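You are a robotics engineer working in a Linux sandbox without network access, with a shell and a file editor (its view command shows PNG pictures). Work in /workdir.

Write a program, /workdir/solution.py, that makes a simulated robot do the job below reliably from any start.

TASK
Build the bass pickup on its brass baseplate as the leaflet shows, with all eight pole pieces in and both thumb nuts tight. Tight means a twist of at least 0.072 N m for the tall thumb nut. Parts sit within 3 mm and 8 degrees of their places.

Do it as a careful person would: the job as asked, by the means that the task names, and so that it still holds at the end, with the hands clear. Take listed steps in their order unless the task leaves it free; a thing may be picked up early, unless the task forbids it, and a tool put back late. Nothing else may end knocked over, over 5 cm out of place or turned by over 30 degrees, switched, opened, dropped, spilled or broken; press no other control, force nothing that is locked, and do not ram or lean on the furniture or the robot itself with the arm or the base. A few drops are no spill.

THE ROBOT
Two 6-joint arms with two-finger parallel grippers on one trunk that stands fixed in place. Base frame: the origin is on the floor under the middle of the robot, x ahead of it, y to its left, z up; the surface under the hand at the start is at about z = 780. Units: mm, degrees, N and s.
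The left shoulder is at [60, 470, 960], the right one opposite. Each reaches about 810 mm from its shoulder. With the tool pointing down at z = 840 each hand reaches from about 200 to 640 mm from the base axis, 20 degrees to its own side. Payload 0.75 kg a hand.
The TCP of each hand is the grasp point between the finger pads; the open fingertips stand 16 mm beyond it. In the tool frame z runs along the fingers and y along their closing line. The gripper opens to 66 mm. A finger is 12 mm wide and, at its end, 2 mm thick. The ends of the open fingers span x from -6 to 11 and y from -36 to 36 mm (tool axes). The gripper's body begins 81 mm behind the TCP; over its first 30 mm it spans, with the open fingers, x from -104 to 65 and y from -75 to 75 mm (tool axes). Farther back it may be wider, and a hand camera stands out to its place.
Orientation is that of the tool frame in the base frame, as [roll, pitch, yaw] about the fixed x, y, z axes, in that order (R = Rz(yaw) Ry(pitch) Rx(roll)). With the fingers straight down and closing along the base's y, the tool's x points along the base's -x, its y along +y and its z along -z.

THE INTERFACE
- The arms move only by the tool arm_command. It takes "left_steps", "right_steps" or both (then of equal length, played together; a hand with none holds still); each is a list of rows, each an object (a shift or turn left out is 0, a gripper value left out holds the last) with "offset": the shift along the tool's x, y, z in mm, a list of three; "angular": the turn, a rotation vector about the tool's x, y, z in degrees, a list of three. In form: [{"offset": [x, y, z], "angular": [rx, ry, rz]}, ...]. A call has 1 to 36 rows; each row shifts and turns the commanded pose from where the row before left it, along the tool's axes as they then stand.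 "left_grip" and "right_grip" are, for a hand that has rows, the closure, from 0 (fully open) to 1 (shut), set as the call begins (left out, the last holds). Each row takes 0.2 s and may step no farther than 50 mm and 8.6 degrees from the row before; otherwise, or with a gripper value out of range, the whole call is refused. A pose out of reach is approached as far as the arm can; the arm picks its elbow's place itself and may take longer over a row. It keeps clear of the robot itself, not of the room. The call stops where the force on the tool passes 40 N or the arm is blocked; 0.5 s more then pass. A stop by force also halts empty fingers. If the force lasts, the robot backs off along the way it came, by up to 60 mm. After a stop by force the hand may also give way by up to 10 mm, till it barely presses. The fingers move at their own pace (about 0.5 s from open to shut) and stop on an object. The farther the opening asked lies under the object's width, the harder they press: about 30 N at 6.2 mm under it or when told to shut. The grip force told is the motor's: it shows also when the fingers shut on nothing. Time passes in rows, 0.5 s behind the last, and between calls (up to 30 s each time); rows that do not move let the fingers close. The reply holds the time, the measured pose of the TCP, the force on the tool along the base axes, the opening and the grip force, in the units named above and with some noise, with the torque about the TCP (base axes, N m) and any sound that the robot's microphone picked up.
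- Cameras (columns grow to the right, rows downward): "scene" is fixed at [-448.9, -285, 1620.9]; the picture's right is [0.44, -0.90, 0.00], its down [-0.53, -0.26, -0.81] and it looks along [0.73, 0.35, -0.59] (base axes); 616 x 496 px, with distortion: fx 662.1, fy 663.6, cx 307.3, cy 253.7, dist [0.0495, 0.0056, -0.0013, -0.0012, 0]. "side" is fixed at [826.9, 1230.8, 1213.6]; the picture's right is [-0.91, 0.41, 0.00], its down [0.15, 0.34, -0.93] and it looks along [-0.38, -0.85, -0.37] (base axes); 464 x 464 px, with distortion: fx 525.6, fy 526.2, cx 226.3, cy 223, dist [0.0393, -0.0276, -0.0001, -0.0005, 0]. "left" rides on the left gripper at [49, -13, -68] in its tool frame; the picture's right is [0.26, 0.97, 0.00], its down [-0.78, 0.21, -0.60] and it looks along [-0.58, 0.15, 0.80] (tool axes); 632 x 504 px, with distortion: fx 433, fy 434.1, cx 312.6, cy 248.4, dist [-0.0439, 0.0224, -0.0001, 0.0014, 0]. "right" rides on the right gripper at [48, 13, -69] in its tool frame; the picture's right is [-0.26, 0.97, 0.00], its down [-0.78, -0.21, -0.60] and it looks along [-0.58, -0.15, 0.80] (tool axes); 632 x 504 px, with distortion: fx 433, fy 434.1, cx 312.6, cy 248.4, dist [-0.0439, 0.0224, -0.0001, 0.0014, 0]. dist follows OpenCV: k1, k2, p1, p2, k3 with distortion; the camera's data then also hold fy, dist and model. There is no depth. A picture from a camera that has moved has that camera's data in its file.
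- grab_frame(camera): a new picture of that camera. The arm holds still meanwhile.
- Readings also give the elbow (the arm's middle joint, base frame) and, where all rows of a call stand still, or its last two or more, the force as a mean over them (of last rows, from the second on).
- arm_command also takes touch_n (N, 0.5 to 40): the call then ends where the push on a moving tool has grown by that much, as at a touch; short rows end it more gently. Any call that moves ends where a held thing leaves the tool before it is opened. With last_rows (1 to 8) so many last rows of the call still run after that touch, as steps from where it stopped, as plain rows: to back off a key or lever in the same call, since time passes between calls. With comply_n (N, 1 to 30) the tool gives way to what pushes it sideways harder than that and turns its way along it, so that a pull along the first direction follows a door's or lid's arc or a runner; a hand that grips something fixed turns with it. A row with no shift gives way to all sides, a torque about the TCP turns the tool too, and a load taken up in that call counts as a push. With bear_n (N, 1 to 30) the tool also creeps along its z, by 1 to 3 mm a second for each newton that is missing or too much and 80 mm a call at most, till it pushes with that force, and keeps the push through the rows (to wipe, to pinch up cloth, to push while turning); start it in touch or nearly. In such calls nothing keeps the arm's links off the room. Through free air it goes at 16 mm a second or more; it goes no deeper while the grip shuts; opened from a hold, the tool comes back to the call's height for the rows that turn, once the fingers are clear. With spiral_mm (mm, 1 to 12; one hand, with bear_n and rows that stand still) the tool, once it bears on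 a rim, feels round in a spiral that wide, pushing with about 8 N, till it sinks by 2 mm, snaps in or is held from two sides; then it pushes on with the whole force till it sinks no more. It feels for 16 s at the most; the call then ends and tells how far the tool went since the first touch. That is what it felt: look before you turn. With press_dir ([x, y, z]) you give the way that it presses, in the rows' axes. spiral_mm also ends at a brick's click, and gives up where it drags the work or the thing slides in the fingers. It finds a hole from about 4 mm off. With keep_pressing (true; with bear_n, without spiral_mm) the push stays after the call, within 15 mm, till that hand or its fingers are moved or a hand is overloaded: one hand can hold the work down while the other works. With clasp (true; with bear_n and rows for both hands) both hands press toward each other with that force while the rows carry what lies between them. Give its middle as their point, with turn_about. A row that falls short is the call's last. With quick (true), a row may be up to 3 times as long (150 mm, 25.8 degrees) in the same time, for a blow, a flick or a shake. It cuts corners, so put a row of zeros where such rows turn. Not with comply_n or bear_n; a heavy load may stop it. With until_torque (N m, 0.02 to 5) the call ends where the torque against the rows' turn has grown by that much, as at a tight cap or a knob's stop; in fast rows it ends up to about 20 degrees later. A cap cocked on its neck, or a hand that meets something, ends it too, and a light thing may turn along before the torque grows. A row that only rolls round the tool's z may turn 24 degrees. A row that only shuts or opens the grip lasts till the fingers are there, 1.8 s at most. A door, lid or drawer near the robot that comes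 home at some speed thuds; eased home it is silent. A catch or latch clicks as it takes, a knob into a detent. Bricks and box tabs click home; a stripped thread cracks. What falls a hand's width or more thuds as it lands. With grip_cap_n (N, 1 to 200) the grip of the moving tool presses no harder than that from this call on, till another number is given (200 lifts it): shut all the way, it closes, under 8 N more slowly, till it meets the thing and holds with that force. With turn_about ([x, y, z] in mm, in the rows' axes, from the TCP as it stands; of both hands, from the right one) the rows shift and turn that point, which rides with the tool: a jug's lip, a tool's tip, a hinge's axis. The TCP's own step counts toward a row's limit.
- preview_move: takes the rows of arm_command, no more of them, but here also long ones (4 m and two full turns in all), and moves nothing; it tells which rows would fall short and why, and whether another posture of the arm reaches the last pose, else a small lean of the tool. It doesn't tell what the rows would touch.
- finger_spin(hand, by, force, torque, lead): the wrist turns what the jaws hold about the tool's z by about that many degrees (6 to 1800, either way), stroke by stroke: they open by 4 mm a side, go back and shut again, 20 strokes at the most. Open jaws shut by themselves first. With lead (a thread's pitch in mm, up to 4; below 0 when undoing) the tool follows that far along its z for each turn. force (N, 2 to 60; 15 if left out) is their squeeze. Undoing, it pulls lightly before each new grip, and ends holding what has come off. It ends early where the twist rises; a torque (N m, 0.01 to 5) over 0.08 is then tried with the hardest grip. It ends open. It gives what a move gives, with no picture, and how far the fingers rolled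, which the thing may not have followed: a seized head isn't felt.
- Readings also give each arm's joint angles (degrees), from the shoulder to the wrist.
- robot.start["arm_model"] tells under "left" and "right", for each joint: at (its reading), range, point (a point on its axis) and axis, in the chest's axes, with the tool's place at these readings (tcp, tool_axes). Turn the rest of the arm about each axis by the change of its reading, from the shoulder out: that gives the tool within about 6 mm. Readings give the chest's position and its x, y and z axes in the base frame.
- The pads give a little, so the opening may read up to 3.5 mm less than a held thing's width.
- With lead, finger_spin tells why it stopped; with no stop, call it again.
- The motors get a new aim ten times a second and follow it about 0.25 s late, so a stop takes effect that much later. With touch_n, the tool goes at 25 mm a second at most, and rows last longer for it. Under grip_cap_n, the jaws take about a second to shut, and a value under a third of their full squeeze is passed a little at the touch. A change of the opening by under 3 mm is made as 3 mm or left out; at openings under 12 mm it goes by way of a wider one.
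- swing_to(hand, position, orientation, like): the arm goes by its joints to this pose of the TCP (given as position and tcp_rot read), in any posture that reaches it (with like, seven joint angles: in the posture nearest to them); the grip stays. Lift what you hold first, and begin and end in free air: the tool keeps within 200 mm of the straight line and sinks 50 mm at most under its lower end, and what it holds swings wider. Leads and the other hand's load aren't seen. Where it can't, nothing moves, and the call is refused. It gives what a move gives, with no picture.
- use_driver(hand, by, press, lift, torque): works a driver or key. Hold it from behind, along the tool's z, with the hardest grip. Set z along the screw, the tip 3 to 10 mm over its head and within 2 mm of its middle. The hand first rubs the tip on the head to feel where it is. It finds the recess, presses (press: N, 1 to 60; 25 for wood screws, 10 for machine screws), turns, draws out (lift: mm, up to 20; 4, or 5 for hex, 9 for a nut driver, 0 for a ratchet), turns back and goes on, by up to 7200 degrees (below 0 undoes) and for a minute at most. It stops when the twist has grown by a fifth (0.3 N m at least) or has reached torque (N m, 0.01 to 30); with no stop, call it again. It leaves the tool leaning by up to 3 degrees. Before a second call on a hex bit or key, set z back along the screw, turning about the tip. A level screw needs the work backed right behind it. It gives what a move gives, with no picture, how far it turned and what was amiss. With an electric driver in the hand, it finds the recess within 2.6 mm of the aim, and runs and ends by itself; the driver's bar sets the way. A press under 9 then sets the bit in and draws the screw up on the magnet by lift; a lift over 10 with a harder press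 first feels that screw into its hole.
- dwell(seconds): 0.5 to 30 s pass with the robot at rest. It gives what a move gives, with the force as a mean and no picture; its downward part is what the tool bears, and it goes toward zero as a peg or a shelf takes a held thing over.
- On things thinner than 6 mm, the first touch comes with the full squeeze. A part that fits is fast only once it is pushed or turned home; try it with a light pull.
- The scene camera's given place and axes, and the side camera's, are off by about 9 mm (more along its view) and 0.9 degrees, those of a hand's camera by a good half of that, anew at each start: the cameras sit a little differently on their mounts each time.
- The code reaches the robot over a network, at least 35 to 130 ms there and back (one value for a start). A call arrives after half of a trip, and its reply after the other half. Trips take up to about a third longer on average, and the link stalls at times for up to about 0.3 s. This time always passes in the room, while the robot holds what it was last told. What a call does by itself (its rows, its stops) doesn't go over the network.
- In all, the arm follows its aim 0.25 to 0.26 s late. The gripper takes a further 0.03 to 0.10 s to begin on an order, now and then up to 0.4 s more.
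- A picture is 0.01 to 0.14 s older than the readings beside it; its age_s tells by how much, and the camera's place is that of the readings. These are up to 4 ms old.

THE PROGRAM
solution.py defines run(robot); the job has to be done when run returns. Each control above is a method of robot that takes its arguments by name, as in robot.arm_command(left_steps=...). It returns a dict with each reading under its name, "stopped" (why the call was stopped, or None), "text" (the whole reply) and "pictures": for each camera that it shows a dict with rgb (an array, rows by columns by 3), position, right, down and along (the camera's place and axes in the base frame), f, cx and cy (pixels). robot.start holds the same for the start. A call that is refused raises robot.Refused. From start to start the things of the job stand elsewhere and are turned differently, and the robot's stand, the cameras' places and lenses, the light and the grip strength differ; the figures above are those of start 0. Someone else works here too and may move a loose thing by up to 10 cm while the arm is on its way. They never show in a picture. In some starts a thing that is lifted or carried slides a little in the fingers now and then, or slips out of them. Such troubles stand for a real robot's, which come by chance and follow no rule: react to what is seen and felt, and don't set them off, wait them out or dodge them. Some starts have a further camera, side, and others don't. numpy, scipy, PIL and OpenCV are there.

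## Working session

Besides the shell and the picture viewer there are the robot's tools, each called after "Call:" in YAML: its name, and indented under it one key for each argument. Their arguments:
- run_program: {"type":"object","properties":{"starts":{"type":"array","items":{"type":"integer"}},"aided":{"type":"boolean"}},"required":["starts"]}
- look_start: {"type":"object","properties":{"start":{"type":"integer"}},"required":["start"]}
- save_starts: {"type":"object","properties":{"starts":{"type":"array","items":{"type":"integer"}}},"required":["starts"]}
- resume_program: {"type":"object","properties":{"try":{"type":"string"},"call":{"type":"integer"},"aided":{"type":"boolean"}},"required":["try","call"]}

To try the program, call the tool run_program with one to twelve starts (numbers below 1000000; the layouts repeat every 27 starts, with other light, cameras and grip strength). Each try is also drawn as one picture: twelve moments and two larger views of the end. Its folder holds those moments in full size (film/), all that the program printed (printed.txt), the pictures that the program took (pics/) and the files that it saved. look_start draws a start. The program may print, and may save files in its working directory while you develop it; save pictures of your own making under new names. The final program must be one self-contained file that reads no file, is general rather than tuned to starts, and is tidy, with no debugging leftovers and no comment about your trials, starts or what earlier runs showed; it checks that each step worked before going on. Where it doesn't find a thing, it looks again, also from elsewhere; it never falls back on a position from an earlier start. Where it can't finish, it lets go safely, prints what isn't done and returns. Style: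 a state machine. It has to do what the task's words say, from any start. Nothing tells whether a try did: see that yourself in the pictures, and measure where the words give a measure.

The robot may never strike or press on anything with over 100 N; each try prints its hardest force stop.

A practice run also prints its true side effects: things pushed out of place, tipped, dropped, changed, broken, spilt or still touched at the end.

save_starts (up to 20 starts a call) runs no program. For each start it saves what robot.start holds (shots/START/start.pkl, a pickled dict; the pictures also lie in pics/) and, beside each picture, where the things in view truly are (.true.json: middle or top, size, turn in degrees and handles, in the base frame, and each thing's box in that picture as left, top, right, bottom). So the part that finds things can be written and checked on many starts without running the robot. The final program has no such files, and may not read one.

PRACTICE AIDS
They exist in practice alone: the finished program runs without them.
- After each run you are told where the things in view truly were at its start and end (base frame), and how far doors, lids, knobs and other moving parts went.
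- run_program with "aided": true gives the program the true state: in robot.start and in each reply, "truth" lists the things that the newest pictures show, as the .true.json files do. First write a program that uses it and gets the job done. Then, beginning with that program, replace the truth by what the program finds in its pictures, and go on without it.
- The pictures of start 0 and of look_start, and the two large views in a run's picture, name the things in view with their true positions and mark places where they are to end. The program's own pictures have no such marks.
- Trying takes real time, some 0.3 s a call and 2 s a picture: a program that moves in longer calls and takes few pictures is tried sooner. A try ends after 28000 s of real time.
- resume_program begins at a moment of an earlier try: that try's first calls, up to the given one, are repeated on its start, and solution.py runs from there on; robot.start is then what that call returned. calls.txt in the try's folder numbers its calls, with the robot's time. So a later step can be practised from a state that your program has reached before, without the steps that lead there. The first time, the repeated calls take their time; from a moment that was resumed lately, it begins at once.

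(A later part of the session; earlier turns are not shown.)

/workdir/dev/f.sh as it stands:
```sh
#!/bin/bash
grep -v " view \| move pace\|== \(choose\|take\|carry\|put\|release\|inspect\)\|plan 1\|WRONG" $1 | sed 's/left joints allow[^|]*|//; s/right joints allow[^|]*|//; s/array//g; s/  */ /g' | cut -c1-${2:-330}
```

Call:
run_program:
  starts: [0,7,5,11]
  aided: true

```text
start 0: the program ran to its end; ended at 1360 s after 1033 calls; force stops 0; side effects: none; picture: runs/014_start0/film.png
truly, at the start (base frame, mm): bar magnet middle [280.0, 365.0, 801.0], turned -90.0 degrees; pickup coil middle [400.0, 424.0, 798.0], turned 173.0 degrees; bar magnet middle [325.0, 365.0, 801.0], turned -90.0 degrees; pickup coil middle [459.0, 318.0, 798.0], turned -156.0 degrees; pole piece middle [461.0, 190.0, 802.0], turned 8.0 degrees; pole piece middle [294.0, 67.0, 802.0], turned -164.0 degrees; pole piece middle [459.0, -101.0, 785.0], turned 2.0 degrees; pole piece middle [262.0, -58.0, 802.0], turned -105.0 degrees; pole piece middle [419.0, -78.0, 802.0], turned 19.0 degrees; pole piece middle [437.0, 266.0, 802.0], turned 0.0 degrees; pole piece middle [309.0, 105.0, 802.0], turned -19.0 degrees; pole piece middle [255.0, -6.0, 802.0], turned 87.0 degrees; pickup cover middle [468.0, 28.0, 804.0], turned 83.0 degrees; tall thumb nut middle [258.0, 161.0, 800.0], turned -127.0 degrees; tall thumb nut middle [366.0, 33.0, 801.0], turned 138.0 degrees; pickup work board middle [360.0, 180.0, 789.0], turned -90.0 degrees
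truly, at the end (base frame, mm): bar magnet middle [280.0, 368.0, 801.0], turned -90.0 degrees; pickup coil middle [400.0, 427.0, 798.0], turned 173.0 degrees; bar magnet middle [325.0, 368.0, 801.0], turned -90.0 degrees; pickup coil middle [459.0, 321.0, 798.0], turned -156.0 degrees; pole piece middle [460.0, 193.0, 802.0], turned 8.0 degrees; pole piece middle [293.0, 70.0, 802.0], turned -164.0 degrees; pole piece middle [459.0, -101.0, 785.0], turned 2.0 degrees; pole piece middle [262.0, -55.0, 802.0], turned -105.0 degrees; pole piece middle [419.0, -75.0, 802.0], turned 19.0 degrees; pole piece middle [437.0, 269.0, 802.0], turned 0.0 degrees; pole piece middle [308.0, 108.0, 802.0], turned -19.0 degrees; pole piece middle [255.0, -3.0, 802.0], turned 87.0 degrees; pickup cover middle [379.0, 183.0, 807.0], turned 90.0 degrees; tall thumb nut middle [379.0, 248.0, 810.0], turned 26.0 degrees; tall thumb nut middle [379.0, 120.0, 810.0], turned -145.0 degrees; pickup baseplate middle [379.0, 184.0, 800.0], turned -90.0 degrees
[604] setback in tighten: the left arm was stopped: stopped in row 1 (left hand): the held thing left the tool; the commanded pose is now the measured one
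Traceback (most recent call last):
  File "solution.py", line 2116, in run
    experiment(Counted(robot))
    ~~~~~~~~~~^^^^^^^^^^^^^^^^
  File "solution.py", line 2136, in experiment
    job.run()
    ~~~~~~~^^
  File "solution.py", line 1615, in run
    state = state()
  File "solution.py", line 1994, in review
    if part.kind in (POLE, COVER, NUT) and not self.is_seated(part, views):
                                               ~~~~~~~~~~~~~~^^^^^^^^^^^^^
  File "solution.py", line 1722, in is_seated
    part.T, seat = T, shift(z=-THREAD * part.tight) @ kind.seats[part.seat]
                                                      ~~~~~~~~~~^^^^^^^^^^^
TypeError: list indices must be integers or slices, not NoneType

calls 1033 t 1360 cpu 57 wall 4409

start 7: the program ran to its end; ended at 410 s after 163 calls; force stops 0; side effects: none; picture: runs/014_start7/film.png
truly, at the start (base frame, mm): bar magnet middle [280.0, 315.0, 801.0], turned -90.0 degrees; pickup coil middle [465.0, 102.0, 798.0], turned -88.0 degrees; bar magnet middle [325.0, 315.0, 801.0], turned -90.0 degrees; pickup coil middle [287.0, 394.0, 798.0], turned -4.0 degrees; pole piece middle [331.0, 235.0, 802.0], turned -54.0 degrees; pole piece middle [239.0, -139.0, 790.0], turned 82.0 degrees; pole piece middle [480.0, -43.0, 790.0], turned -180.0 degrees; pole piece middle [235.0, 198.0, 790.0], turned 78.0 degrees; pole piece middle [468.0, 175.0, 802.0], turned 31.0 degrees; pole piece middle [258.0, 165.0, 802.0], turned 148.0 degrees; pole piece middle [467.0, 213.0, 802.0], turned 165.0 degrees; pole piece middle [281.0, 218.0, 802.0], turned -31.0 degrees; pickup cover middle [469.0, -130.0, 798.0], turned 40.0 degrees; tall thumb nut middle [308.0, 120.0, 800.0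], turned 65.0 degrees; tall thumb nut middle [262.0, 52.0, 800.0], turned 4.0 degrees; pickup baseplate middle [380.0, 130.0, 800.0], turned -90.0 degrees
truly, at the end (base frame, mm): bar magnet middle [280.0, 315.0, 801.0], turned -90.0 degrees; pickup coil middle [465.0, 102.0, 798.0], turned -88.0 degrees; bar magnet middle [325.0, 315.0, 801.0], turned -90.0 degrees; pickup coil middle [287.0, 394.0, 798.0], turned -4.0 degrees; pole piece middle [331.0, 235.0, 802.0], turned -54.0 degrees; pole piece middle [239.0, -139.0, 790.0], turned 82.0 degrees; pole piece middle [480.0, -43.0, 790.0], turned -180.0 degrees; pole piece middle [235.0, 198.0, 790.0], turned 78.0 degrees; pole piece middle [468.0, 175.0, 802.0], turned 31.0 degrees; pole piece middle [258.0, 165.0, 802.0], turned 148.0 degrees; pole piece middle [467.0, 213.0, 802.0], turned 165.0 degrees; pole piece middle [281.0, 218.0, 802.0], turned -31.0 degrees; pickup cover middle [469.0, -130.0, 798.0], turned 40.0 degrees; tall thumb nut middle [308.0, 120.0, 800.0], turned 65.0 degrees; tall thumb nut middle [262.0, 52.0, 800.0], turned 4.0 degrees; pickup leaflet middle [359.0, 654.0, 913.0], turned -89.0 degrees
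[30] no cover is within reach
[55] no cover is within reach
[76] no cover is within reach
[101] no cover is within reach
[132] no cover is within reach
[163] Not done: 2 x magnet not fitted, 2 x coil not fitted, 8 x pole piece not fitted, 1 x cover not fitted, 2 x thumb nut not fitted
calls 163 t 410 cpu 145 wall 719

start 5: the program ran to its end; ended at 1379 s after 902 calls; force stops 0; side effects: none; picture: runs/014_start5/film.png
truly, at the start (base frame, mm): bar magnet middle [280.0, 315.0, 801.0], turned -90.0 degrees; pickup coil middle [449.0, 362.0, 798.0], turned -164.0 degrees; bar magnet middle [325.0, 315.0, 801.0], turned -90.0 degrees; pickup coil middle [453.0, 289.0, 798.0], turned 28.0 degrees; pole piece middle [368.0, -23.0, 802.0], turned -151.0 degrees; pole piece middle [438.0, 190.0, 802.0], turned 140.0 degrees; pole piece middle [238.0, -86.0, 790.0], turned -133.0 degrees; pole piece middle [449.0, 156.0, 802.0], turned 77.0 degrees; pole piece middle [479.0, 86.0, 790.0], turned 20.0 degrees; pole piece middle [317.0, 171.0, 802.0], turned 10.0 degrees; pole piece middle [469.0, -133.0, 802.0], turned 66.0 degrees; pole piece middle [433.0, 86.0, 802.0], turned -81.0 degrees; pickup cover middle [420.0, -55.0, 804.0], turned -90.0 degrees; tall thumb nut middle [287.0, 206.0, 801.0], turned 97.0 degrees; tall thumb nut middle [236.0, -31.0, 791.0], turned 129.0 degrees; pickup baseplate middle [380.0, 130.0, 800.0], turned -90.0 degrees
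truly, at the end (base frame, mm): bar magnet middle [368.0, 129.0, 798.0], turned -91.0 degrees; pickup coil middle [391.0, 130.0, 808.0], turned 89.0 degrees; bar magnet middle [392.0, 129.0, 798.0], turned -90.0 degrees; pickup coil middle [368.0, 130.0, 808.0], turned -90.0 degrees; pole piece middle [369.0, 158.0, 812.0], turned -136.0 degrees; pole piece middle [391.0, 102.0, 812.0], turned 102.0 degrees; pole piece middle [391.0, 139.0, 812.0], turned -163.0 degrees; pole piece middle [368.0, 121.0, 812.0], turned 74.0 degrees; pole piece middle [369.0, 139.0, 812.0], turned 102.0 degrees; pole piece middle [368.0, 102.0, 812.0], turned -3.0 degrees; pole piece middle [391.0, 120.0, 812.0], turned 109.0 degrees; pole piece middle [391.0, 158.0, 812.0], turned -103.0 degrees; pickup cover middle [380.0, 130.0, 807.0], turned -90.0 degrees; tall thumb nut middle [381.0, 194.0, 810.0], turned 167.0 degrees; tall thumb nut middle [380.0, 66.0, 810.0], turned 100.0 degrees; pickup leaflet middle [353.0, 680.0, 913.0], turned -87.0 degrees
truly, parts that move: guitar blend knob turns from 0 (shut) to 300 (open) degrees: 300 at the start, 300 to 300 on the way, 300 at the end
[94] a magnet is not where it should be
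[109] a magnet is not where it should be
[122] a magnet is not where it should be
[173] the magnet does not sit right
[902] The pickup is built and both thumb nuts are tight.
calls 902 t 1379 cpu 117 wall 3786

start 11: the program ran to its end; ended at 1110 s after 818 calls; force stops 0; side effects: none; picture: runs/014_start11/film.png
truly, at the start (base frame, mm): bar magnet middle [330.0, 215.0, 801.0], turned -90.0 degrees; pickup coil middle [452.0, 174.0, 798.0], turned -88.0 degrees; bar magnet middle [375.0, 215.0, 801.0], turned -90.0 degrees; pickup coil middle [347.0, 106.0, 798.0], turned 76.0 degrees; pole piece middle [490.0, 93.0, 802.0], turned 130.0 degrees; pole piece middle [317.0, -105.0, 802.0], turned 82.0 degrees; pole piece middle [344.0, -82.0, 802.0], turned -26.0 degrees; pole piece middle [288.0, -33.0, 790.0], turned 100.0 degrees; pole piece middle [489.0, 54.0, 802.0], turned 62.0 degrees; pole piece middle [529.0, 116.0, 790.0], turned 114.0 degrees; pole piece middle [534.0, -56.0, 790.0], turned 94.0 degrees; pole piece middle [373.0, 3.0, 802.0], turned -5.0 degrees; pickup cover middle [493.0, -244.0, 800.0], turned 176.0 degrees; tall thumb nut middle [275.0, -134.0, 788.0], turned -169.0 degrees; tall thumb nut middle [498.0, 156.0, 801.0], turned -130.0 degrees; pickup work board middle [410.0, 30.0, 789.0], turned -90.0 degrees
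truly, at the end (base frame, mm): pickup coil middle [419.0, 29.0, 808.0], turned -90.0 degrees; bar magnet middle [442.0, 29.0, 798.0], turned -90.0 degrees; pickup coil middle [442.0, 30.0, 808.0], turned 90.0 degrees; pole piece middle [442.0, 58.0, 812.0], turned 3.0 degrees; pole piece middle [442.0, 20.0, 812.0], turned 107.0 degrees; pole piece middle [419.0, 1.0, 812.0], turned -15.0 degrees; pole piece middle [419.0, 39.0, 812.0], turned 62.0 degrees; pole piece middle [419.0, 20.0, 812.0], turned 48.0 degrees; pole piece middle [441.0, 1.0, 812.0], turned 76.0 degrees; pole piece middle [442.0, 39.0, 812.0], turned 115.0 degrees; pole piece middle [419.0, 58.0, 812.0], turned -15.0 degrees; pickup cover middle [430.0, 30.0, 807.0], turned -91.0 degrees; tall thumb nut middle [430.0, -35.0, 810.0], turned 8.0 degrees; tall thumb nut middle [431.0, 93.0, 810.0], turned -94.0 degrees; pickup leaflet middle [401.0, 569.0, 913.0], turned -90.0 degrees; job sheet middle [400.0, -465.0, 781.0], its own corners [[316.0, -432.0, 780.0], [341.0, -534.0, 781.0], [484.0, -498.0, 780.0], [459.0, -396.0, 780.0]], 100% lying open
[600] setback in run_down: the hand has strayed from the thumb nut
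[621] setback in run_down: the hand has strayed from the thumb nut
[818] The pickup is built and both thumb nuts are tight.
calls 818 t 1110 cpu 77 wall 2974
```

```bash
cd /workdir; ls runs/014_start0/pics | wc -l; ls runs/014_start11/pics | wc -l; ls -la --time-style=full-iso runs/014_start*/log.txt; grep -n "" runs/014_start0/log.txt | grep -v " view \| move pace" | sed 's/left joints allow[^|]*|//; s/right joints allow[^|]*|//; s/array//g; s/  */ /g; s/^[0-9]*://' | cut -c1-200 | head -150
```

```text
322
252
-rw-r--r-- 1 agent agent 107506 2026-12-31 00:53:21.997829569 +0000 runs/014_start0/log.txt
-rw-r--r-- 1 agent agent  76440 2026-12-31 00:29:26.207423552 +0000 runs/014_start11/log.txt
-rw-r--r-- 1 agent agent  85773 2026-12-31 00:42:58.379747688 +0000 runs/014_start5/log.txt
-rw-r--r-- 1 agent agent  12906 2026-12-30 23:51:50.705181932 +0000 runs/014_start7/log.txt
[0] 0s == survey
[30] 62s stock {}
[30] 62s == choose
[30] 62s == approach cover [ 88. -151.95 804.5 ] right seat None makeshift lean 24 open 52.0/64.0 cpu 23
[32] 82s seen cover [ 88. -151.95 804.5 ] [ 0.2 -0.28 -0.1 ] 0 deg 0.68/221
[32] 82s == take
[36] 87s home [-1.33 -1.27 -0.74] [-0.37 0.23 -0.16] lead [-0.02 0.01 0.01] off 1.98
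[40] 91s home [-0.43 -0.66 -0.3 ] [-0.07 0.08 0.1 ] lead [-0.02 0.01 0.01] off 0.85
[44] 94s take [-1.01 -0.74 2.04 -0.03 -0.02 0.14] F[ -9.7 -10.1 1.8] gap 66.0 g 0.1
[47] 98s held cover [-0.48 0.03 0.4 0.55 -0.69 -0.12] 0.60/210 F[ 2.2 1.9 -6.1] gap 51.1 g 30.2
[47] 98s == carry
[47] 98s put seat None [ 30. -175. 792.] up [0. 0. 1.] lean 25 open 64.1 drop 0.0
[49] 102s held cover [-0.24 -0.05 0.23 0.07 -0.27 0.03] 0.64/209 F[ 8. 9.9 -2.1] gap 51.1 g 30.1
[49] 102s == set_down
[53] 108s home [0.01 0.9 1.65] [ 0.1 -0.03 -0.01] lead [-0.21 0.06 0. ] off 0.90
[54] 108s down 2.2 [-0.28 0.27 -2.21 -0.06 0.06 0.02] F[0.3 0.9 2.4] gap 51.1 g 30.0
[55] 109s down 1.4 [-0.09 0.43 -1.35 0.01 0.01 -0.02] F[-2.1 -3.3 4.8] gap 51.1 g 29.6
[56] 110s down 0.7 [-0.41 -0.34 -0.73 -0.14 0.13 -0.01] F[-0.1 -0.3 5.4] gap 51.1 g 30.2
[57] 111s down 0.5 [-0.67 -0.68 -0.49 -0.23 0.23 -0. ] F[ 0.9 -1.2 7.8] gap 51.1 g 30.1
[58] 112s == release
[60] 116s == inspect
[61] 116s seen cover [ 30. -175. 803.75] [0.32 0.44 0.01] 0 deg 0.70/227
[61] 116s == choose
[61] 116s plan 1 5.0
[61] 116s == approach cover [ 30.32 -174.56 803.76] left seat 0 lean 8 open 52.0/64.0 cpu 27
[64] 125s seen cover [ 30.32 -174.56 803.76] [-0.16 -0.37 0.14] 0 deg 0.67/187
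[64] 125s == take
[68] 129s home [ 0.28 -0.84 1.47] [-0.2 -0.04 -0.05] lead [-0.11 -0.04 0.01] off 1.03
[72] 132s take [-0.36 -0.25 -0.67 -0.11 0.07 -0.15] F[-0.7 -0.5 3.5] gap 66.0 g 0.1
[75] 136s held cover slid [ 0.7 0.21 -2.38 -0.04 -0.49 0.12] 0.62/182 F[ 2.1 -1.9 -6.3] gap 50.2 g 30.0
[75] 136s == carry
[75] 136s put seat 0 [ 0. 0. 795.] up [0. 0. 1.] lean 7 open 63.2 drop 0.0
[77] 139s held cover [-0.05 -0.01 -0. -0.02 0. 0.02] 0.67/182 F[ 8. -7.2 -3.4] gap 50.2 g 29.8
[77] 139s == insert
[81] 144s home [ 0.62 -0.24 0.52] [0.13 0.41 0.08] lead [0.06 0.18 0. ] off 0.75
[85] 148s home [ 1.62 -1.21 1.64] [-0.51 -0.68 -0.15] lead [0.06 0.18 0. ] off 2.15
[89] 153s home [-0.55 -0.65 -0.7 ] [-0.22 -0.06 -0.12] lead [0.06 0.18 0. ] off 0.94
[93] 157s home [ 0.2 -0.41 1.08] [-0.06 -0.09 0.03] lead [0.06 0.18 0. ] off 0.47
[94] 158s down 10.6 [ -0.61 0.02 -10.55 -0.02 0.02 0. ] F[ 0.3 -0.6 3.4] gap 50.2 g 29.9
[95] 159s down 5.3 [-0.64 -0.12 -5.25 -0.02 0.03 -0.14] F[ 0.9 -0.6 3.2] gap 50.2 g 30.3
[96] 160s down 1.8 [-0.7 -0.18 -1.78 -0.04 0.06 -0.13] F[ 1.3 -1.5 3.9] gap 50.2 g 29.9
[97] 160s down 1.1 [-1.05 -0.07 -1.07 0.09 0.16 0.04] F[1.2 0.5 7.9] gap 50.2 g 30.2
[98] 161s down 0.9 [-1.15 0.05 -0.89 0.16 0.17 -0.01] F[ 2.6 -1.2 12.4] gap 50.2 g 29.7
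[99] 162s == release
[101] 165s == inspect
[102] 165s seated cover 0 [ 0.95 -0.88 0.51 -0.55 -0.06 0.04] 0.69/197 first 0.69 truth (([ 21., 4., 807.]), 90.0, 0)
[102] 165s == choose
[102] 165s plan 1 6.7
[102] 165s == approach thumb nut [-122.36 -18.55 800.78] left seat 1 lean 41 open 16.8/28.8 cpu 29
[104] 169s seen thumb nut [-122.36 -18.55 800.78] [-0.02 -0.1 0.01] 0 deg 0.80/97
[104] 169s == take
[108] 174s home [-0.18 -0.67 -0.3 ] [ 0.05 -0. 0.14] lead [-0.05 0.02 0.04] off 0.74
[112] 177s take [ 0.07 -0.04 -0.87 0.13 0.15 -0.06] F[ 7.4 -9.1 -3.9] gap 28.2 g 0.1
[115] 180s held thumb nut [-0.03 0.13 -0.78 -0.02 0.3 0.02] 0.89/56 F[ 1.7 -0.2 -5.5] gap 16.4 g 29.7
[115] 180s == carry
[115] 180s put seat 1 [ 0. 64. 803.3] up [0. 0. 1.] lean 51 open 29.4 drop 0.0
[117] 184s held thumb nut [-0.01 -0.04 0.03 0.01 -0.16 -0.01] 0.89/56 F[ 9.8 -1.5 -4.2] gap 16.4 g 30.1
[117] 184s == insert
[121] 189s home [0.83 0.01 0.69] [ 0.01 -0.08 0.21] lead [-0.24 -0.11 0. ] off 0.83
[125] 194s home [-1.02 0.8 0.1 ] [0.15 0.06 0.33] lead [-0.24 -0.11 0. ] off 1.29
[129] 198s home [-0.16 0.82 0.02] [0.07 0.17 0.03] lead [-0.24 -0.11 0. ] off 0.83
[130] 199s down 2.5 [ 0.55 0.57 -2.47 0.07 0.22 0.05] F[2.3 0.6 1.7] gap 16.1 g 29.6
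[131] 200s down 1.4 [ 0.39 0.45 -1.4 0.12 -0.07 -0.26] F[0.2 0.5 5.2] gap 15.8 g 29.4
[132] 200s down 1.3 [ 0.25 0.5 -1.34 0.15 -0.09 -0.35] F[-1.5 2.7 8. ] gap 15.8 g 30.5
[133] 201s down 1.2 [ 0.24 0.7 -1.21 0.24 -0.2 -0.42] F[-4.5 4.1 10.9] gap 15.8 g 30.3
[134] 202s down 1.2 [ 0.07 0.72 -1.24 0.42 -0.2 -0.48] F[-4.4 4.5 13.9] gap 15.8 g 29.8
[135] 203s == release
[137] 206s == inspect
[138] 206s seated thumb nut 1 [-0.26 -0.37 1.63 -0.03 -0.03 -0. ] 0.96/97 first 0.48 truth (([ 20., 68., 815.]), 86.0, 0)
[138] 206s == choose
[138] 206s == align
[138] 206s strokes left 108.0 0.00011459665254114654
[144] 214s home [ 0.15 -0.23 -0.23] [-0.13 0.01 0.03] lead [-0.15 -0.12 0. ] off 0.28
[148] 217s == run_down
[150] 218s nut [ -0.25 63.49 804.98] 0.87/84 truth (([ 20., 68., 815.]), 86.0, 0)
[150] 218s stroke 0 [ 1.47 -0.01 1.02] [ 0.07 -0.09 -0.1 -0.02 -0.01] F[ 1.5 -1.4 -3. ] gap 22.0 g 0.1 M [-0.08, -0.07, 0.03]
[151] 221s arm_command {'until_torque': 0.1, 'left_grip': 0.803030303030303} -> left joints allow a turn about the tool's z of: [60.0, -280.0]
[151] 221s stroke 108 [-0.57 -0.71 0.83] [ 0.07 -0.09 -0.1 -0.02 -0.01] F[ 0.1 0.8 -0.3] gap 16.1 g 14.7 M [-0.04, -0.16, -0.02]
[152] 223s stroke 0 [ 0.6 -1.11 0.46] [-0.1 -0.02 -0.08 -0.08 -0.09] F[ 3.5 -1.8 -3.4] gap 22.0 g 0.1 M [0.05, 0.0, -0.02]
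[153] 226s arm_command {'until_torque': 0.1, 'left_grip': 0.803030303030303} -> left joints allow a turn about the tool's z of: [60.0, -280.0]
[153] 226s stroke 107 [-1.06 -0.69 0.05] [-0.1 -0.02 -0.08 -0.08 -0.09] F[-0.2 1. 0.2] gap 17.1 g 17.3 M [0.02, 0.18, 0.07]
[154] 228s stroke 1 [-0.11 0.95 -0.11] [ 0.11 -0.02 0.06 -0.16 0.12] F[ 0.1 0.5 -2.3] gap 22.0 g 0.1 M [-0.11, -0.04, 0.06]
[155] 230s arm_command {'until_torque': 0.1, 'left_grip': 0.803030303030303} -> left joints allow a turn about the tool's z of: [60.0, -280.0]
[155] 230s stroke 108 [-0.44 0.74 -0.15] [ 0.11 -0.02 0.06 -0.16 0.12] F[-1.4 0.6 0.3] gap 17.1 g 17.5 M [-0.21, -0.09, 0.05]
[157] 233s nut [ 0.02 63.85 805.53] 0.63/84 truth (([ 21., 69., 814.]), 118.0, 0)
[157] 233s stroke 1 [-1.11 0.46 -0.41] [-0.1 0.01 0.09 0.01 0.19] F[ 3.1 -2.2 0.2] gap 22.0 g 0.0 M [0.14, 0.14, -0.04]
[158] 235s arm_command {'until_torque': 0.1, 'left_grip': 0.803030303030303} -> left joints allow a turn about the tool's z of: [60.0, -280.0]
[158] 235s stroke 108 [-1.07 -0.18 -0.57] [-0.1 0.01 0.09 0.01 0.19] F[ 0.6 -1.6 -0.2] gap 16.1 g 14.5 M [-0.05, -0.12, -0.03]
[159] 237s stroke 0 [ 0.2 -0.07 -0.66] [-0.09 0.07 0.05 0.1 -0.13] F[ 3.2 -1.8 0.6] gap 22.0 g 0.0 M [0.06, 0.14, 0.04]
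[160] 239s arm_command {'until_torque': 0.1, 'left_grip': 0.803030303030303} -> left joints allow a turn about the tool's z of: [60.0, -280.0]
[160] 239s stroke 108 [-1.41 -0.16 -0.41] [-0.09 0.07 0.05 0.1 -0.13] F[ 4.2 -2.9 1.3] gap 17.1 g 17.6 M [0.18, 0.16, -0.02]
[161] 241s stroke 1 [ 1.21 0.15 -0.07] [ 0.1 0.09 -0.13 -0.08 -0. ] F[-0.7 0.7 -0.3] gap 22.0 g 0.1 M [-0.06, 0.02, 0.04]
[162] 244s arm_command {'until_torque': 0.1, 'left_grip': 0.803030303030303} -> left joints allow a turn about the tool's z of: [60.0, -280.0]
[162] 244s stroke 108 [-0.97 -0.47 -0.09] [ 0.1 0.09 -0.13 -0.08 -0. ] F[-2. 2.2 0.3] gap 16.1 g 15.2 M [-0.09, -0.07, 0.05]
[164] 246s nut [ -0.36 63.4 803.35] 0.83/84 truth (([ 19., 68., 813.]), 152.0, 0)
[164] 246s stroke 1 [ 0.31 0.37 -0.39] [ 0.01 0.05 0.02 0.02 -0.02] F[-1.2 1.5 -1. ] gap 22.0 g 0.1 M [-0.14, -0.12, 0.06]
[165] 248s arm_command {'until_torque': 0.1, 'left_grip': 0.803030303030303} -> left joints allow a turn about the tool's z of: [60.0, -280.0]
[165] 248s stroke 108 [-0.67 0.49 -0.36] [ 0.01 0.05 0.02 0.02 -0.02] F[ 0. -1.3 0. ] gap 17.1 g 17.1 M [0.05, 0.24, 0.06]
[166] 251s stroke 1 [ 0.49 -0.08 -0.39] [-0.03 0.05 0.01 0.02 -0.12] F[ 2. -1. -2.4] gap 22.0 g 0.0 M [-0.16, -0.13, 0.03]
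[167] 253s arm_command {'until_torque': 0.1, 'left_grip': 0.803030303030303} -> left joints allow a turn about the tool's z of: [60.0, -280.0]
[167] 253s stroke 108 [-1.11 -0.32 -0.38] [-0.03 0.05 0.01 0.02 -0.12] F[-1.5 1. -0.2] gap 17.1 g 17.3 M [-0.05, -0.17, -0.03]
[168] 255s stroke 0 [ 0.32 0.76 -0.36] [ 0.05 0.05 -0. 0.01 0.07] F[ 0.9 -0.4 -1. ] gap 22.0 g 0.1 M [-0.02, 0.07, 0.05]
[169] 257s arm_command {'until_torque': 0.1, 'left_grip': 0.803030303030303} -> left joints allow a turn about the tool's z of: [60.0, -280.0]
[169] 257s stroke 108 [ 0.17 0.66 -0.24] [ 0.05 0.05 -0. 0.01 0.07] F[-0.5 0.6 -0.1] gap 16.1 g 14.0 M [-0.04, -0.11, 0.0]
[171] 259s nut [ -0.26 63.37 802.82] 0.92/84 truth (([ 20., 68., 813.]), -169.0, 0)
[171] 259s stroke 0 [ 0.06 0.04 -0.3 ] [-0.05 0.08 -0.06 0.01 0.11] F[ 3.1 -2.3 -0.9] gap 22.0 g 0.2 M [0.0, 0.07, 0.04]
[172] 262s arm_command {'until_torque': 0.1, 'left_grip': 0.803030303030303} -> left joints allow a turn about the tool's z of: [60.0, -280.0]
[172] 262s stroke 108 [ 0.12 -0.55 -0.39] [-0.05 0.08 -0.06 0.01 0.11] F[-2.8 2.7 -0.6] gap 17.1 g 17.7 M [-0.11, -0.22, -0.06]
[173] 264s stroke 1 [ 0.22 0. -0.55] [ 0.01 0.09 -0.01 -0.1 -0.03] F[ 1. -1.4 1.2] gap 22.0 g 0.1 M [0.1, 0.19, 0.06]
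[174] 266s arm_command {'until_torque': 0.1, 'left_grip': 0.803030303030303} -> left joints allow a turn about the tool's z of: [60.0, -280.0]
[174] 266s stroke 108 [-0.53 0.06 -0.41] [ 0.01 0.09 -0.01 -0.1 -0.03] F[-3.6 2.9 0.2] gap 16.1 g 15.8 M [-0.15, -0.21, -0.08]
[175] 268s stroke 1 [ 0.44 0.55 -0.47] [-0.01 0.11 -0.07 0.13 0.1 ] F[-3.9 2.4 0.3] gap 22.0 g 0.0 M [-0.06, -0.17, -0.05]
[176] 271s arm_command {'until_torque': 0.1, 'left_grip': 0.803030303030303} -> left joints allow a turn about the tool's z of: [60.0, -280.0]
[176] 271s stroke 108 [-0.05 0.14 -0.48] [-0.01 0.11 -0.07 0.13 0.1 ] F[-1.7 0.6 -0.2] gap 17.1 g 17.5 M [0.02, 0.01, -0.03]
[178] 273s nut [ -0.28 63.43 801.89] 0.89/84 truth (([ 20., 68., 812.]), -136.0, 0)
[178] 273s stroke 1 [ 0.07 0.72 -0.47] [0.03 0.05 0.03 0.01 0.06] F[-0.2 -0.2 1.4] gap 22.0 g 0.0 M [0.09, 0.17, 0.06]
[179] 275s arm_command {'until_torque': 0.1, 'left_grip': 0.803030303030303} -> left joints allow a turn about the tool's z of: [60.0, -280.0]
[179] 275s stroke 109 [ 0.23 0.25 -0.49] [0.03 0.05 0.03 0.01 0.06] F[-2.7 2.6 0.6] gap 16.7 g 17.4 M [-0.02, -0.1, 0.04]
[180] 278s stroke 0 [ 0.07 0.11 -0.6 ] [ 0.03 0.05 0.07 -0.17 -0.11] F[ 1.6 -1.9 0.1] gap 21.7 g 0.0 M [-0.1, 0.01, 0.03]
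[181] 280s arm_command {'until_torque': 0.1, 'left_grip': 0.803030303030303} -> left joints allow a turn about the tool's z of: [60.0, -280.0]
[181] 280s stroke 108 [-0.48 -0.09 -0.47] [ 0.03 0.05 0.07 -0.17 -0.11] F[ 1. -0.8 -0.2] gap 16.1 g 13.2 M [0.11, 0.05, -0.06]
[182] 282s stroke 0 [ 0.48 0.09 -0.41] [-0.06 0.03 0.04 0.12 -0.14] F[ 2.2 -1.2 0.5] gap 22.0 g 0.0 M [0.03, 0.09, 0.02]
[183] 284s arm_command {'until_torque': 0.1, 'left_grip': 0.803030303030303} -> left joints allow a turn about the tool's z of: [60.0, -280.0]
[183] 284s stroke 107 [-0.66 -0.56 -0.05] [-0.06 0.03 0.04 0.12 -0.14] F[ 3.6 -1.4 1.4] gap 17.1 g 17.7 M [0.2, 0.12, 0.0]
[185] 286s nut [ 0.01 64.01 801.38] 0.86/84 truth (([ 20., 69., 811.]), -95.0, 0)
[185] 286s stroke 1 [ 0.26 -0.01 0.01] [-0.09 0.03 -0.06 0.13 0.08] F[-0.9 -0.3 0.5] gap 22.0 g 0.1 M [0.02, 0.01, 0.0]
[186] 288s arm_command {'until_torque': 0.1, 'left_grip': 0.803030303030303} -> left joints allow a turn about the tool's z of: [60.0, -280.0]
[186] 288s stroke 108 [-0.24 -0.35 0.1 ] [-0.09 0.03 -0.06 0.13 0.08] F[ 1.5 -1.2 -0.4] gap 16.4 g 16.9 M [0.07, -0.02, -0.01]
[187] 291s stroke 1 [1.12 0.64 0.06] [ 0.14 0.01 -0.04 -0.05 -0.03] F[-2.5 1.5 0. ] gap 21.4 g 0.1 M [-0.08, -0.01, 0.04]
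[188] 293s arm_command {'until_torque': 0.1, 'left_grip': 0.803030303030303} -> left joints allow a turn about the tool's z of: [60.0, -280.0]
[188] 293s stroke 108 [-0.17 0.2 0.05] [ 0.14 0.01 -0.04 -0.05 -0.03] F[-2. 1.7 -0.9] gap 16.1 g 15.8 M [-0.11, -0.13, -0.03]
[189] 295s stroke 0 [-0.04 -0.91 -0.2 ] [-0.15 0.06 -0.04 -0.05 -0.03] F[ 0.4 -1. -0.1] gap 22.0 g 0.1 M [0.19, 0.12, -0.03]
[190] 297s arm_command {'until_torque': 0.1, 'left_grip': 0.803030303030303} -> left joints allow a turn about the tool's z of: [60.0, -280.0]
[190] 297s stroke 108 [-1.02 -0.69 -0.11] [-0.15 0.06 -0.04 -0.05 -0.03] F[ 2. -1.5 0.4] gap 17.1 g 17.5 M [-0.04, -0.07, -0.03]
[192] 300s nut [ -0.2 63.8 801.46] 0.36/84 truth (([ 20., 69., 810.]), -50.0, 0)
[192] 300s stroke 0 [ 1.08 -0.38 -0.04] [-0.05 0.05 -0.08 0.1 -0.12] F[-0.2 0.2 -1. ] gap 22.0 g 0.0 M [-0.1, 0.04, 0.04]
[193] 302s arm_command {'until_torque': 0.1, 'left_grip': 0.803030303030303} -> left joints allow a turn about the tool's z of: [60.0, -280.0]
[193] 302s stroke 108 [-0.54 -0.3 -0.28] [-0.05 0.05 -0.08 0.1 -0.12] F[-0.3 0.7 0.1] gap 16.1 g 14.2 M [0.21, 0.12, -0.01]
[194] 304s stroke 0 [ 1.27 -0.43 -0.28] [ 0.02 0.04 0. -0.06 -0.32] F[-2.7 2.4 0.4] gap 22.0 g 0.1 M [-0.04, -0.13, -0.04]
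[195] 306s arm_command {'until_torque': 0.1, 'left_grip': 0.803030303030303} -> left joints allow a turn about the tool's z of: [60.0, -280.0]
[195] 306s stroke 108 [-0.89 -0. -0.23] [ 0.02 0.04 0. -0.06 -0.32] F[-6.3 5.5 -0.6] gap 16.7 g 17.1 M [-0.08, -0.18, -0.01]
[196] 309s stroke 1 [-0.04 0.52 -0.44] [-0.06 -0.01 0.13 0.14 -0.1 ] F[-1.8 2. -0.5] gap 21.7 g 0.1 M [-0.03, -0.11, -0.07]
[197] 311s arm_command {'until_torque': 0.1, 'left_grip': 0.803030303030303} -> stopped in row 5 (left hand): the torque grew by the amount asked; the commanded pose is now the measured one
[197] 311s stroke 57 [-0.42 0.5 -0.5 ] [-0.06 -0.01 0.13 0.14 -0.1 ] F[-1. 0.6 -0.6] gap 16.4 g 15.6 M [0.0, 0.1, 0.08]
[197] 311s == tighten
[199] 312s nut [ 0.09 63.64 800.91] 0.85/82 truth (([ 20., 68., 810.]), 70.0, 0)
[200] 319s arm_command {'until_torque': 0.15, 'left_grip': 0.803030303030303} -> left joints allow a turn about the tool's z of: [90.0, -250.0]
[200] 319s snug False 79.6 F[ 0.8 -0.7 0.1] gap 16.7 g 16.5 M [0.03, 0.08, 0.07]
[203] 322s nut [ -0.07 63.57 800.32] 0.48/82 truth (([ 21., 68., 810.]), 54.0, 0)
[203] 322s == choose
```

```bash
cd /workdir; cat > dev/f.sh <<'E'
#!/bin/bash
grep -v " view \| move pace\|== \(choose\|take\|carry\|release\|inspect\|insert\)\|plan 1\|-> \(left\|right\) joints allow[^|]*$" $1 | sed 's/left joints allow[^|]*|//; s/right joints allow[^|]*|//; s/array//g; s/  */ /g; s/the commanded pose is now the measured one//; s/, .\(left\|right\)_grip.: [0-9.]*//; s/arm_command//' | cut -c1-${2:-200}
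E
dev/f.sh runs/014_start0/log.txt | awk -F'[][]' '$2>203' | grep "stopped\|snug\|ramp\|nut \[\|PRINT\|==\|sound" | cut -c1-170 | head -130
```

```text
[218] 337s == run_down
[220] 339s nut [ -0.06 63.69 801.44] 0.57/84 truth (([ 21., 68., 810.]), 54.0, 0)
[221] 342s  {'until_torque': 0.1} -> stopped in row 6 (left hand): the held thing left the tool; 
[221] 342s == tighten
[223] 344s nut [ -0.14 63.69 801.54] 0.63/43 truth (([ 21., 68., 810.]), 50.0, 0)
[224] 349s snug False 80.4 F[-1.9 2.9 0.4] gap 13.6 g 0.1 M [0.17, 0.15, 0.0]
[227] 352s nut [ -0.08 63.57 800.76] 0.42/78 truth (([ 21., 68., 810.]), 50.0, 0)
[227] 352s == align
[238] 363s == run_down
[240] 364s nut [ -0.12 63.61 801.82] 0.61/72 truth (([ 21., 68., 810.]), 50.0, 0)
[241] 368s  {'until_torque': 0.1} -> stopped in row 6 (left hand): the held thing left the tool; 
[241] 368s == tighten
[243] 370s nut [ -0.04 63.79 801.51] 0.63/35 truth (([ 21., 68., 810.]), 42.0, 0)
[244] 375s snug False 80.6 F[-3.9 2.4 0.3] gap 13.3 g 0.1 M [0.08, -0.01, -0.02]
[247] 378s nut [ -0. 63.59 800.38] 0.51/75 truth (([ 21., 68., 810.]), 42.0, 0)
[247] 378s == align
[258] 388s == run_down
[260] 390s nut [ -0.08 63.79 801.73] 0.55/84 truth (([ 21., 68., 810.]), 42.0, 0)
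[261] 393s  {'until_torque': 0.1} -> stopped in row 6 (left hand): the held thing left the tool; 
[261] 393s == tighten
[263] 394s nut [ -0.18 63.67 801.39] 0.46/46 truth (([ 21., 68., 810.]), 36.0, 0)
[264] 400s snug False 80.1 F[-2.5 0.4 0.3] gap 13.0 g 0.2 M [0.14, 0.13, 0.05]
[267] 402s nut [ -0.08 63.59 800.3 ] 0.47/74 truth (([ 21., 68., 810.]), 36.0, 0)
[267] 402s == align
[278] 414s == run_down
[280] 415s nut [ -0.05 63.74 801.67] 0.58/84 truth (([ 21., 68., 810.]), 36.0, 0)
[281] 418s  {'until_torque': 0.1} -> stopped in row 6 (left hand): the held thing left the tool; 
[281] 418s == tighten
[283] 420s nut [ -0.08 63.74 801.58] 0.56/50 truth (([ 21., 68., 810.]), 30.0, 0)
[284] 425s snug False 80.5 F[-0.7 0.9 0.6] gap 13.0 g 0.0 M [0.15, 0.06, -0.02]
[287] 428s nut [ 0.17 63.54 800.43] 0.49/74 truth (([ 21., 68., 810.]), 30.0, 0)
[287] 428s == align
[298] 439s == run_down
[300] 441s nut [ -0.03 63.65 801.16] 0.77/84 truth (([ 21., 68., 810.]), 31.0, 0)
[301] 443s  {'until_torque': 0.1} -> stopped in row 5 (left hand): the held thing left the tool; 
[301] 443s == tighten
[303] 445s nut [ -0.02 63.79 801.46] 0.60/48 truth (([ 21., 68., 810.]), 25.0, 0)
[304] 450s snug False 80.8 F[-1.1 0.4 0.7] gap 13.3 g 0.1 M [0.03, 0.06, 0.02]
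[307] 454s nut [ 0.02 63.56 800.42] 0.44/75 truth (([ 21., 68., 810.]), 26.0, 0)
[307] 454s == align
[318] 464s == run_down
[320] 466s nut [ -0.03 63.6 801.52] 0.70/84 truth (([ 21., 68., 810.]), 26.0, 0)
[321] 469s  {'until_torque': 0.1} -> stopped in row 6 (left hand): the held thing left the tool; 
[321] 469s == tighten
[323] 472s nut [ -0.1 63.73 801.42] 0.54/46 truth (([ 21., 68., 810.]), 21.0, 0)
[324] 476s snug False 80.6 F[-5.1 3.7 -0.7] gap 13.3 g 0.0 M [0.08, -0.07, -0.01]
[327] 479s nut [ 0.18 63.49 800.36] 0.63/81 truth (([ 21., 68., 810.]), 22.0, 0)
[327] 479s == align
[338] 490s == run_down
[340] 491s nut [ -0.07 63.66 801.45] 0.64/84 truth (([ 21., 68., 810.]), 22.0, 0)
[341] 493s  {'until_torque': 0.1} -> stopped in row 4 (left hand): the torque grew by the amount asked; 
[341] 493s == tighten
[343] 494s nut [ 0.02 63.82 801.68] 0.51/82 truth (([ 21., 68., 810.]), 18.0, 0)
[344] 500s  {'until_torque': 0.15} -> stopped in row 16 (left hand): the held thing left the tool; 
[344] 500s snug True 63.6 F[ 0.1 0.3 -0.7] gap 13.0 g 0.1 M [-0.08, -0.16, -0.09]
[347] 503s nut [ -0.41 63.57 800.7 ] 0.99/67 truth (([ 20., 68., 810.]), 16.0, 0)
[347] 503s == approach thumb nut [ -14.08 -146.52 800.66] left seat None lean 21 open 16.8/23.8 cpu 38
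[350] 511s seen thumb nut [ -14.08 -146.52 800.66] [0.3 0.23 0.05] 0 deg 0.85/86
[361] 522s held thumb nut [ 0.16 0.15 -0.47 -0. -0.56 0.07] 0.81/54 F[ 1.6 -2.3 -5. ] gap 15.8 g 30.2
[363] 526s held thumb nut [-0.28 0.02 -0.12 0.05 -0.26 -0.16] 0.80/54 F[ 6.1 -3.2 -2.4] gap 15.8 g 30.0
[363] 526s == set_down
[372] 535s seen thumb nut [-75. 120. 800.47] [-1.12 -0.32 -0.02] 0 deg 0.78/86
[372] 535s == approach thumb nut [-76.12 119.68 800.45] left seat 0 lean 47 open 16.8/23.8 cpu 39
[374] 539s seen thumb nut [-76.12 119.68 800.45] [0.46 0.72 0.06] 0 deg 0.92/84
[385] 550s held thumb nut [ 0.2 0.2 -0.57 0.08 0.2 0.04] 0.98/41 F[ 0. -0.3 -5.7] gap 16.4 g 29.6
[387] 556s held thumb nut [ 0.1 -0.08 -0.11 0.13 0.24 0.13] 0.88/42 F[-5.5 11.1 0.1] gap 16.4 g 30.0
[408] 578s == align
[422] 597s == run_down
[424] 598s nut [ -0.5 -63.46 804.72] 0.80/84 truth (([ 20., -59., 815.]), -96.0, 0)
[431] 610s nut [ -0.01 -63.31 803.68] 0.92/84 truth (([ 20., -59., 814.]), 90.0, 0)
[438] 621s nut [ -0.23 -63.36 803.74] 0.87/84 truth (([ 20., -59., 814.]), -88.0, 0)
[445] 632s nut [ 0.13 -63.27 802.77] 0.95/84 truth (([ 21., -59., 814.]), 92.0, 0)
[452] 644s nut [ -0.38 -63.4 803.09] 0.81/84 truth (([ 20., -59., 813.]), -86.0, 0)
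[459] 655s nut [ -0.56 -63.49 802.89] 0.82/84 truth (([ 20., -59., 813.]), 95.0, 0)
[466] 666s nut [ -0.56 -63.53 802.56] 0.86/84 truth (([ 20., -59., 812.]), -74.0, 0)
[473] 678s nut [ -0.56 -63.51 802.07] 0.88/84 truth (([ 20., -59., 812.]), 107.0, 0)
[480] 689s nut [ -0.28 -63.51 801.04] 0.94/84 truth (([ 20., -59., 812.]), -73.0, 0)
[487] 701s nut [ -0.39 -63.41 801.09] 0.88/84 truth (([ 20., -59., 811.]), 120.0, 0)
[494] 711s nut [ -0.64 -63.66 800.49] 0.86/84 truth (([ 20., -59., 811.]), -59.0, 0)
[501] 722s nut [ -0.31 -63.36 800.18] 0.87/84 truth (([ 20., -59., 810.]), 123.0, 0)
[508] 733s nut [ -0.11 -63.31 799.53] 0.87/84 truth (([ 20., -59., 810.]), -56.0, 0)
[515] 745s nut [ -0.59 -63.6 799.37] 0.88/84 truth (([ 20., -59., 810.]), -106.0, 0)
[516] 747s  {'until_torque': 0.1} -> stopped in row 4 (left hand): the torque grew by the amount asked; 
[516] 747s == tighten
[518] 748s nut [ -0.44 -63.49 799.19] 0.89/84 truth (([ 20., -59., 810.]), -106.0, 0)
[519] 753s snug False 43.4 F[-2.4 3.4 -1.5] gap 17.1 g 17.6 M [-0.23, -0.04, 0.11]
[522] 756s nut [ -0.1 -63.29 799.06] 0.96/47 truth (([ 20., -59., 810.]), -106.0, 0)
[523] 757s ramp 13.0 0 8.57 cmd-q 1.08 F[-0.1 0.7 0. ] gap 16.7 g 17.0 M [-0.05, 0.06, 0.04]
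[524] 758s ramp 13.0 1 11.46 cmd-q 1.17 F[ 0.6 -1.7 -0.1] gap 16.4 g 16.7 M [-0.01, 0.08, 0.05]
[525] 759s ramp 13.0 2 14.63 cmd-q 1.04 F[ 1.2 -2.3 0.4] gap 16.1 g 15.5 M [0.03, 0.14, 0.06]
[526] 761s ramp 13.0 3 17.13 cmd-q 1.54 F[ 1.4 -0.6 0.1] gap 16.1 g 15.2 M [0.09, 0.15, 0.09]
[527] 762s ramp 13.0 4 19.77 cmd-q 1.87 F[ 2.1 -1.8 0.2] gap 16.1 g 14.9 M [0.09, 0.14, 0.19]
[528] 763s ramp 13.0 5 22.68 cmd-q 1.97 F[ 0.5 -3.4 0.6] gap 16.1 g 15.3 M [0.13, 0.1, 0.18]
[529] 764s ramp 13.0 6 25.64 cmd-q 2.05 F[ 0. -1.2 0.1] gap 16.1 g 15.4 M [0.07, 0.04, 0.18]
[530] 766s ramp 13.0 7 28.66 cmd-q 2.06 F[ 0.7 -2.5 0.2] gap 16.4 g 16.5 M [0.08, 0.04, 0.15]
[531] 767s ramp 13.0 8 31.84 cmd-q 1.94 F[ 4.7 -6.6 0.8] gap 16.7 g 17.4 M [0.2, 0.13, 0.18]
[532] 768s ramp 13.0 9 34.87 cmd-q 1.96 F[-1. 0.8 0.1] gap 16.7 g 17.2 M [-0.27, -0.16, 0.21]
[533] 769s ramp 13.0 10 37.69 cmd-q 2.17 F[-2.4 2.6 0.3] gap 17.1 g 17.7 M [-0.29, -0.17, 0.16]
[534] 770s ramp 13.0 11 40.96 cmd-q 1.95 F[-3.1 2.7 0.3] gap 17.1 g 18.2 M [-0.25, -0.09, 0.12]
[535] 772s ramp 13.0 12 44.77 cmd-q 1.15 F[-2.4 1.6 0.2] gap 16.7 g 17.5 M [-0.23, -0.07, 0.04]
[536] 773s ramp 13.0 13 47.81 cmd-q 1.18 F[-1. 0.5 0.1] gap 16.4 g 16.5 M [-0.26, -0.08, 0.04]
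[537] 773s nut [ -0.44 -63.21 799.73] 0.93/41 truth (([ 20., -59., 810.]), -109.0, 0)
[540] 776s nut [ -0.16 -63.29 800.69] 0.48/52 truth (([ 19., -59., 810.]), -109.0, 0)
[541] 777s ramp 0 0 7.66 cmd-q 1.29 F[ 0.6 -1.8 1. ] gap 16.7 g 30.0 M [0.05, 0.12, 0.09]
[542] 778s ramp 0 1 10.90 cmd-q 1.03 F[ 2.3 -2.1 0. ] gap 16.4 g 30.1 M [0.1, 0.15, 0.06]
[543] 779s ramp 0 2 13.85 cmd-q 1.09 F[ 2.7 -1.4 0.6] gap 16.1 g 29.7 M [0.03, 0.14, 0.03]
[544] 781s ramp 0 3 16.89 cmd-q 1.11 F[ 1.6 -1.9 0.2] gap 15.8 g 30.3 M [0.07, 0.09, 0.02]
[545] 782s ramp 0 4 19.29 cmd-q 1.71 F[ 2. -2.6 0.8] gap 15.8 g 29.8 M [0.08, 0.17, 0.09]
[546] 783s ramp 0 5 21.49 cmd-q 2.51 F[ 2.4 -2.7 0.2] gap 15.8 g 29.5 M [0.09, 0.17, 0.18]
[547] 784s ramp 0 6 24.39 cmd-q 2.61 F[ 2. -3.7 0. ] gap 15.8 g 30.2 M [0.19, 0.12, 0.26]
[548] 786s ramp 0 7 27.31 cmd-q 2.72 F[ 1.4 -2.1 0.4] gap 15.8 g 29.8 M [0.1, 0.05, 0.24]
[549] 787s ramp 0 8 30.10 cmd-q 2.91 F[ 1.2 -3. -0.2] gap 15.8 g 29.8 M [0.09, 0.03, 0.24]
[550] 788s ramp 0 9 32.99 cmd-q 3.00 F[-2.3 2.2 -0.1] gap 15.8 g 29.9 M [-0.12, -0.12, 0.34]
[551] 789s ramp 0 10 36.13 cmd-q 2.83 F[ 1.6 -2.3 -0.1] gap 16.1 g 29.6 M [0.06, 0.07, 0.29]
[552] 790s ramp 0 11 39.32 cmd-q 2.62 F[ 2.4 -6. 0.1] gap 16.1 g 30.2 M [0.22, 0.13, 0.26]
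[553] 792s ramp 0 12 42.40 cmd-q 2.50 F[-1.1 1. 0. ] gap 16.4 g 29.7 M [-0.29, -0.23, 0.27]
[554] 793s ramp 0 13 45.58 cmd-q 2.38 F[-1.7 1.8 -1. ] gap 16.7 g 29.9 M [-0.24, -0.18, 0.24]
[555] 793s nut [ -0.37 -63.26 799.76] 0.58/45 truth (([ 19., -59., 810.]), -119.0, 0)
[558] 796s nut [ -0.18 -63.27 798.86] 0.88/84 truth (([ 20., -59., 810.]), -119.0, 0)
[558] 796s == align
[569] 807s == run_down
[571] 808s nut [ -0.45 -63.47 799.49] 0.86/84 truth (([ 20., -59., 810.]), -119.0, 0)
[578] 820s nut [ -0.48 -63.49 799.61] 0.80/84 truth (([ 20., -59., 810.]), -119.0, 0)
[581] 825s  {'until_torque': 0.1} -> stopped in row 4 (left hand): the torque grew by the amount asked; 
[581] 825s == tighten
[583] 827s nut [ -0.32 -63.37 799.38] 0.91/66 truth (([ 20., -59., 810.]), -119.0, 0)
[584] 832s snug False 43.9 F[-2.9 0.1 0.4] gap 16.4 g 16.3 M [0.13, 0.1, 0.13]
[587] 835s nut [ -0.1 -63.28 799.73] 0.33/52 truth (([ 20., -59., 810.]), -120.0, 0)
[588] 836s ramp 13.0 0 7.97 cmd-q 0.94 F[ 2.6 -5.2 1.4] gap 17.1 g 17.0 M [0.16, 0.16, 0.13]
[589] 838s ramp 13.0 1 11.63 cmd-q 0.41 F[-0.6 0.9 -0.2] gap 16.4 g 16.1 M [-0.12, -0.01, 0.09]
```

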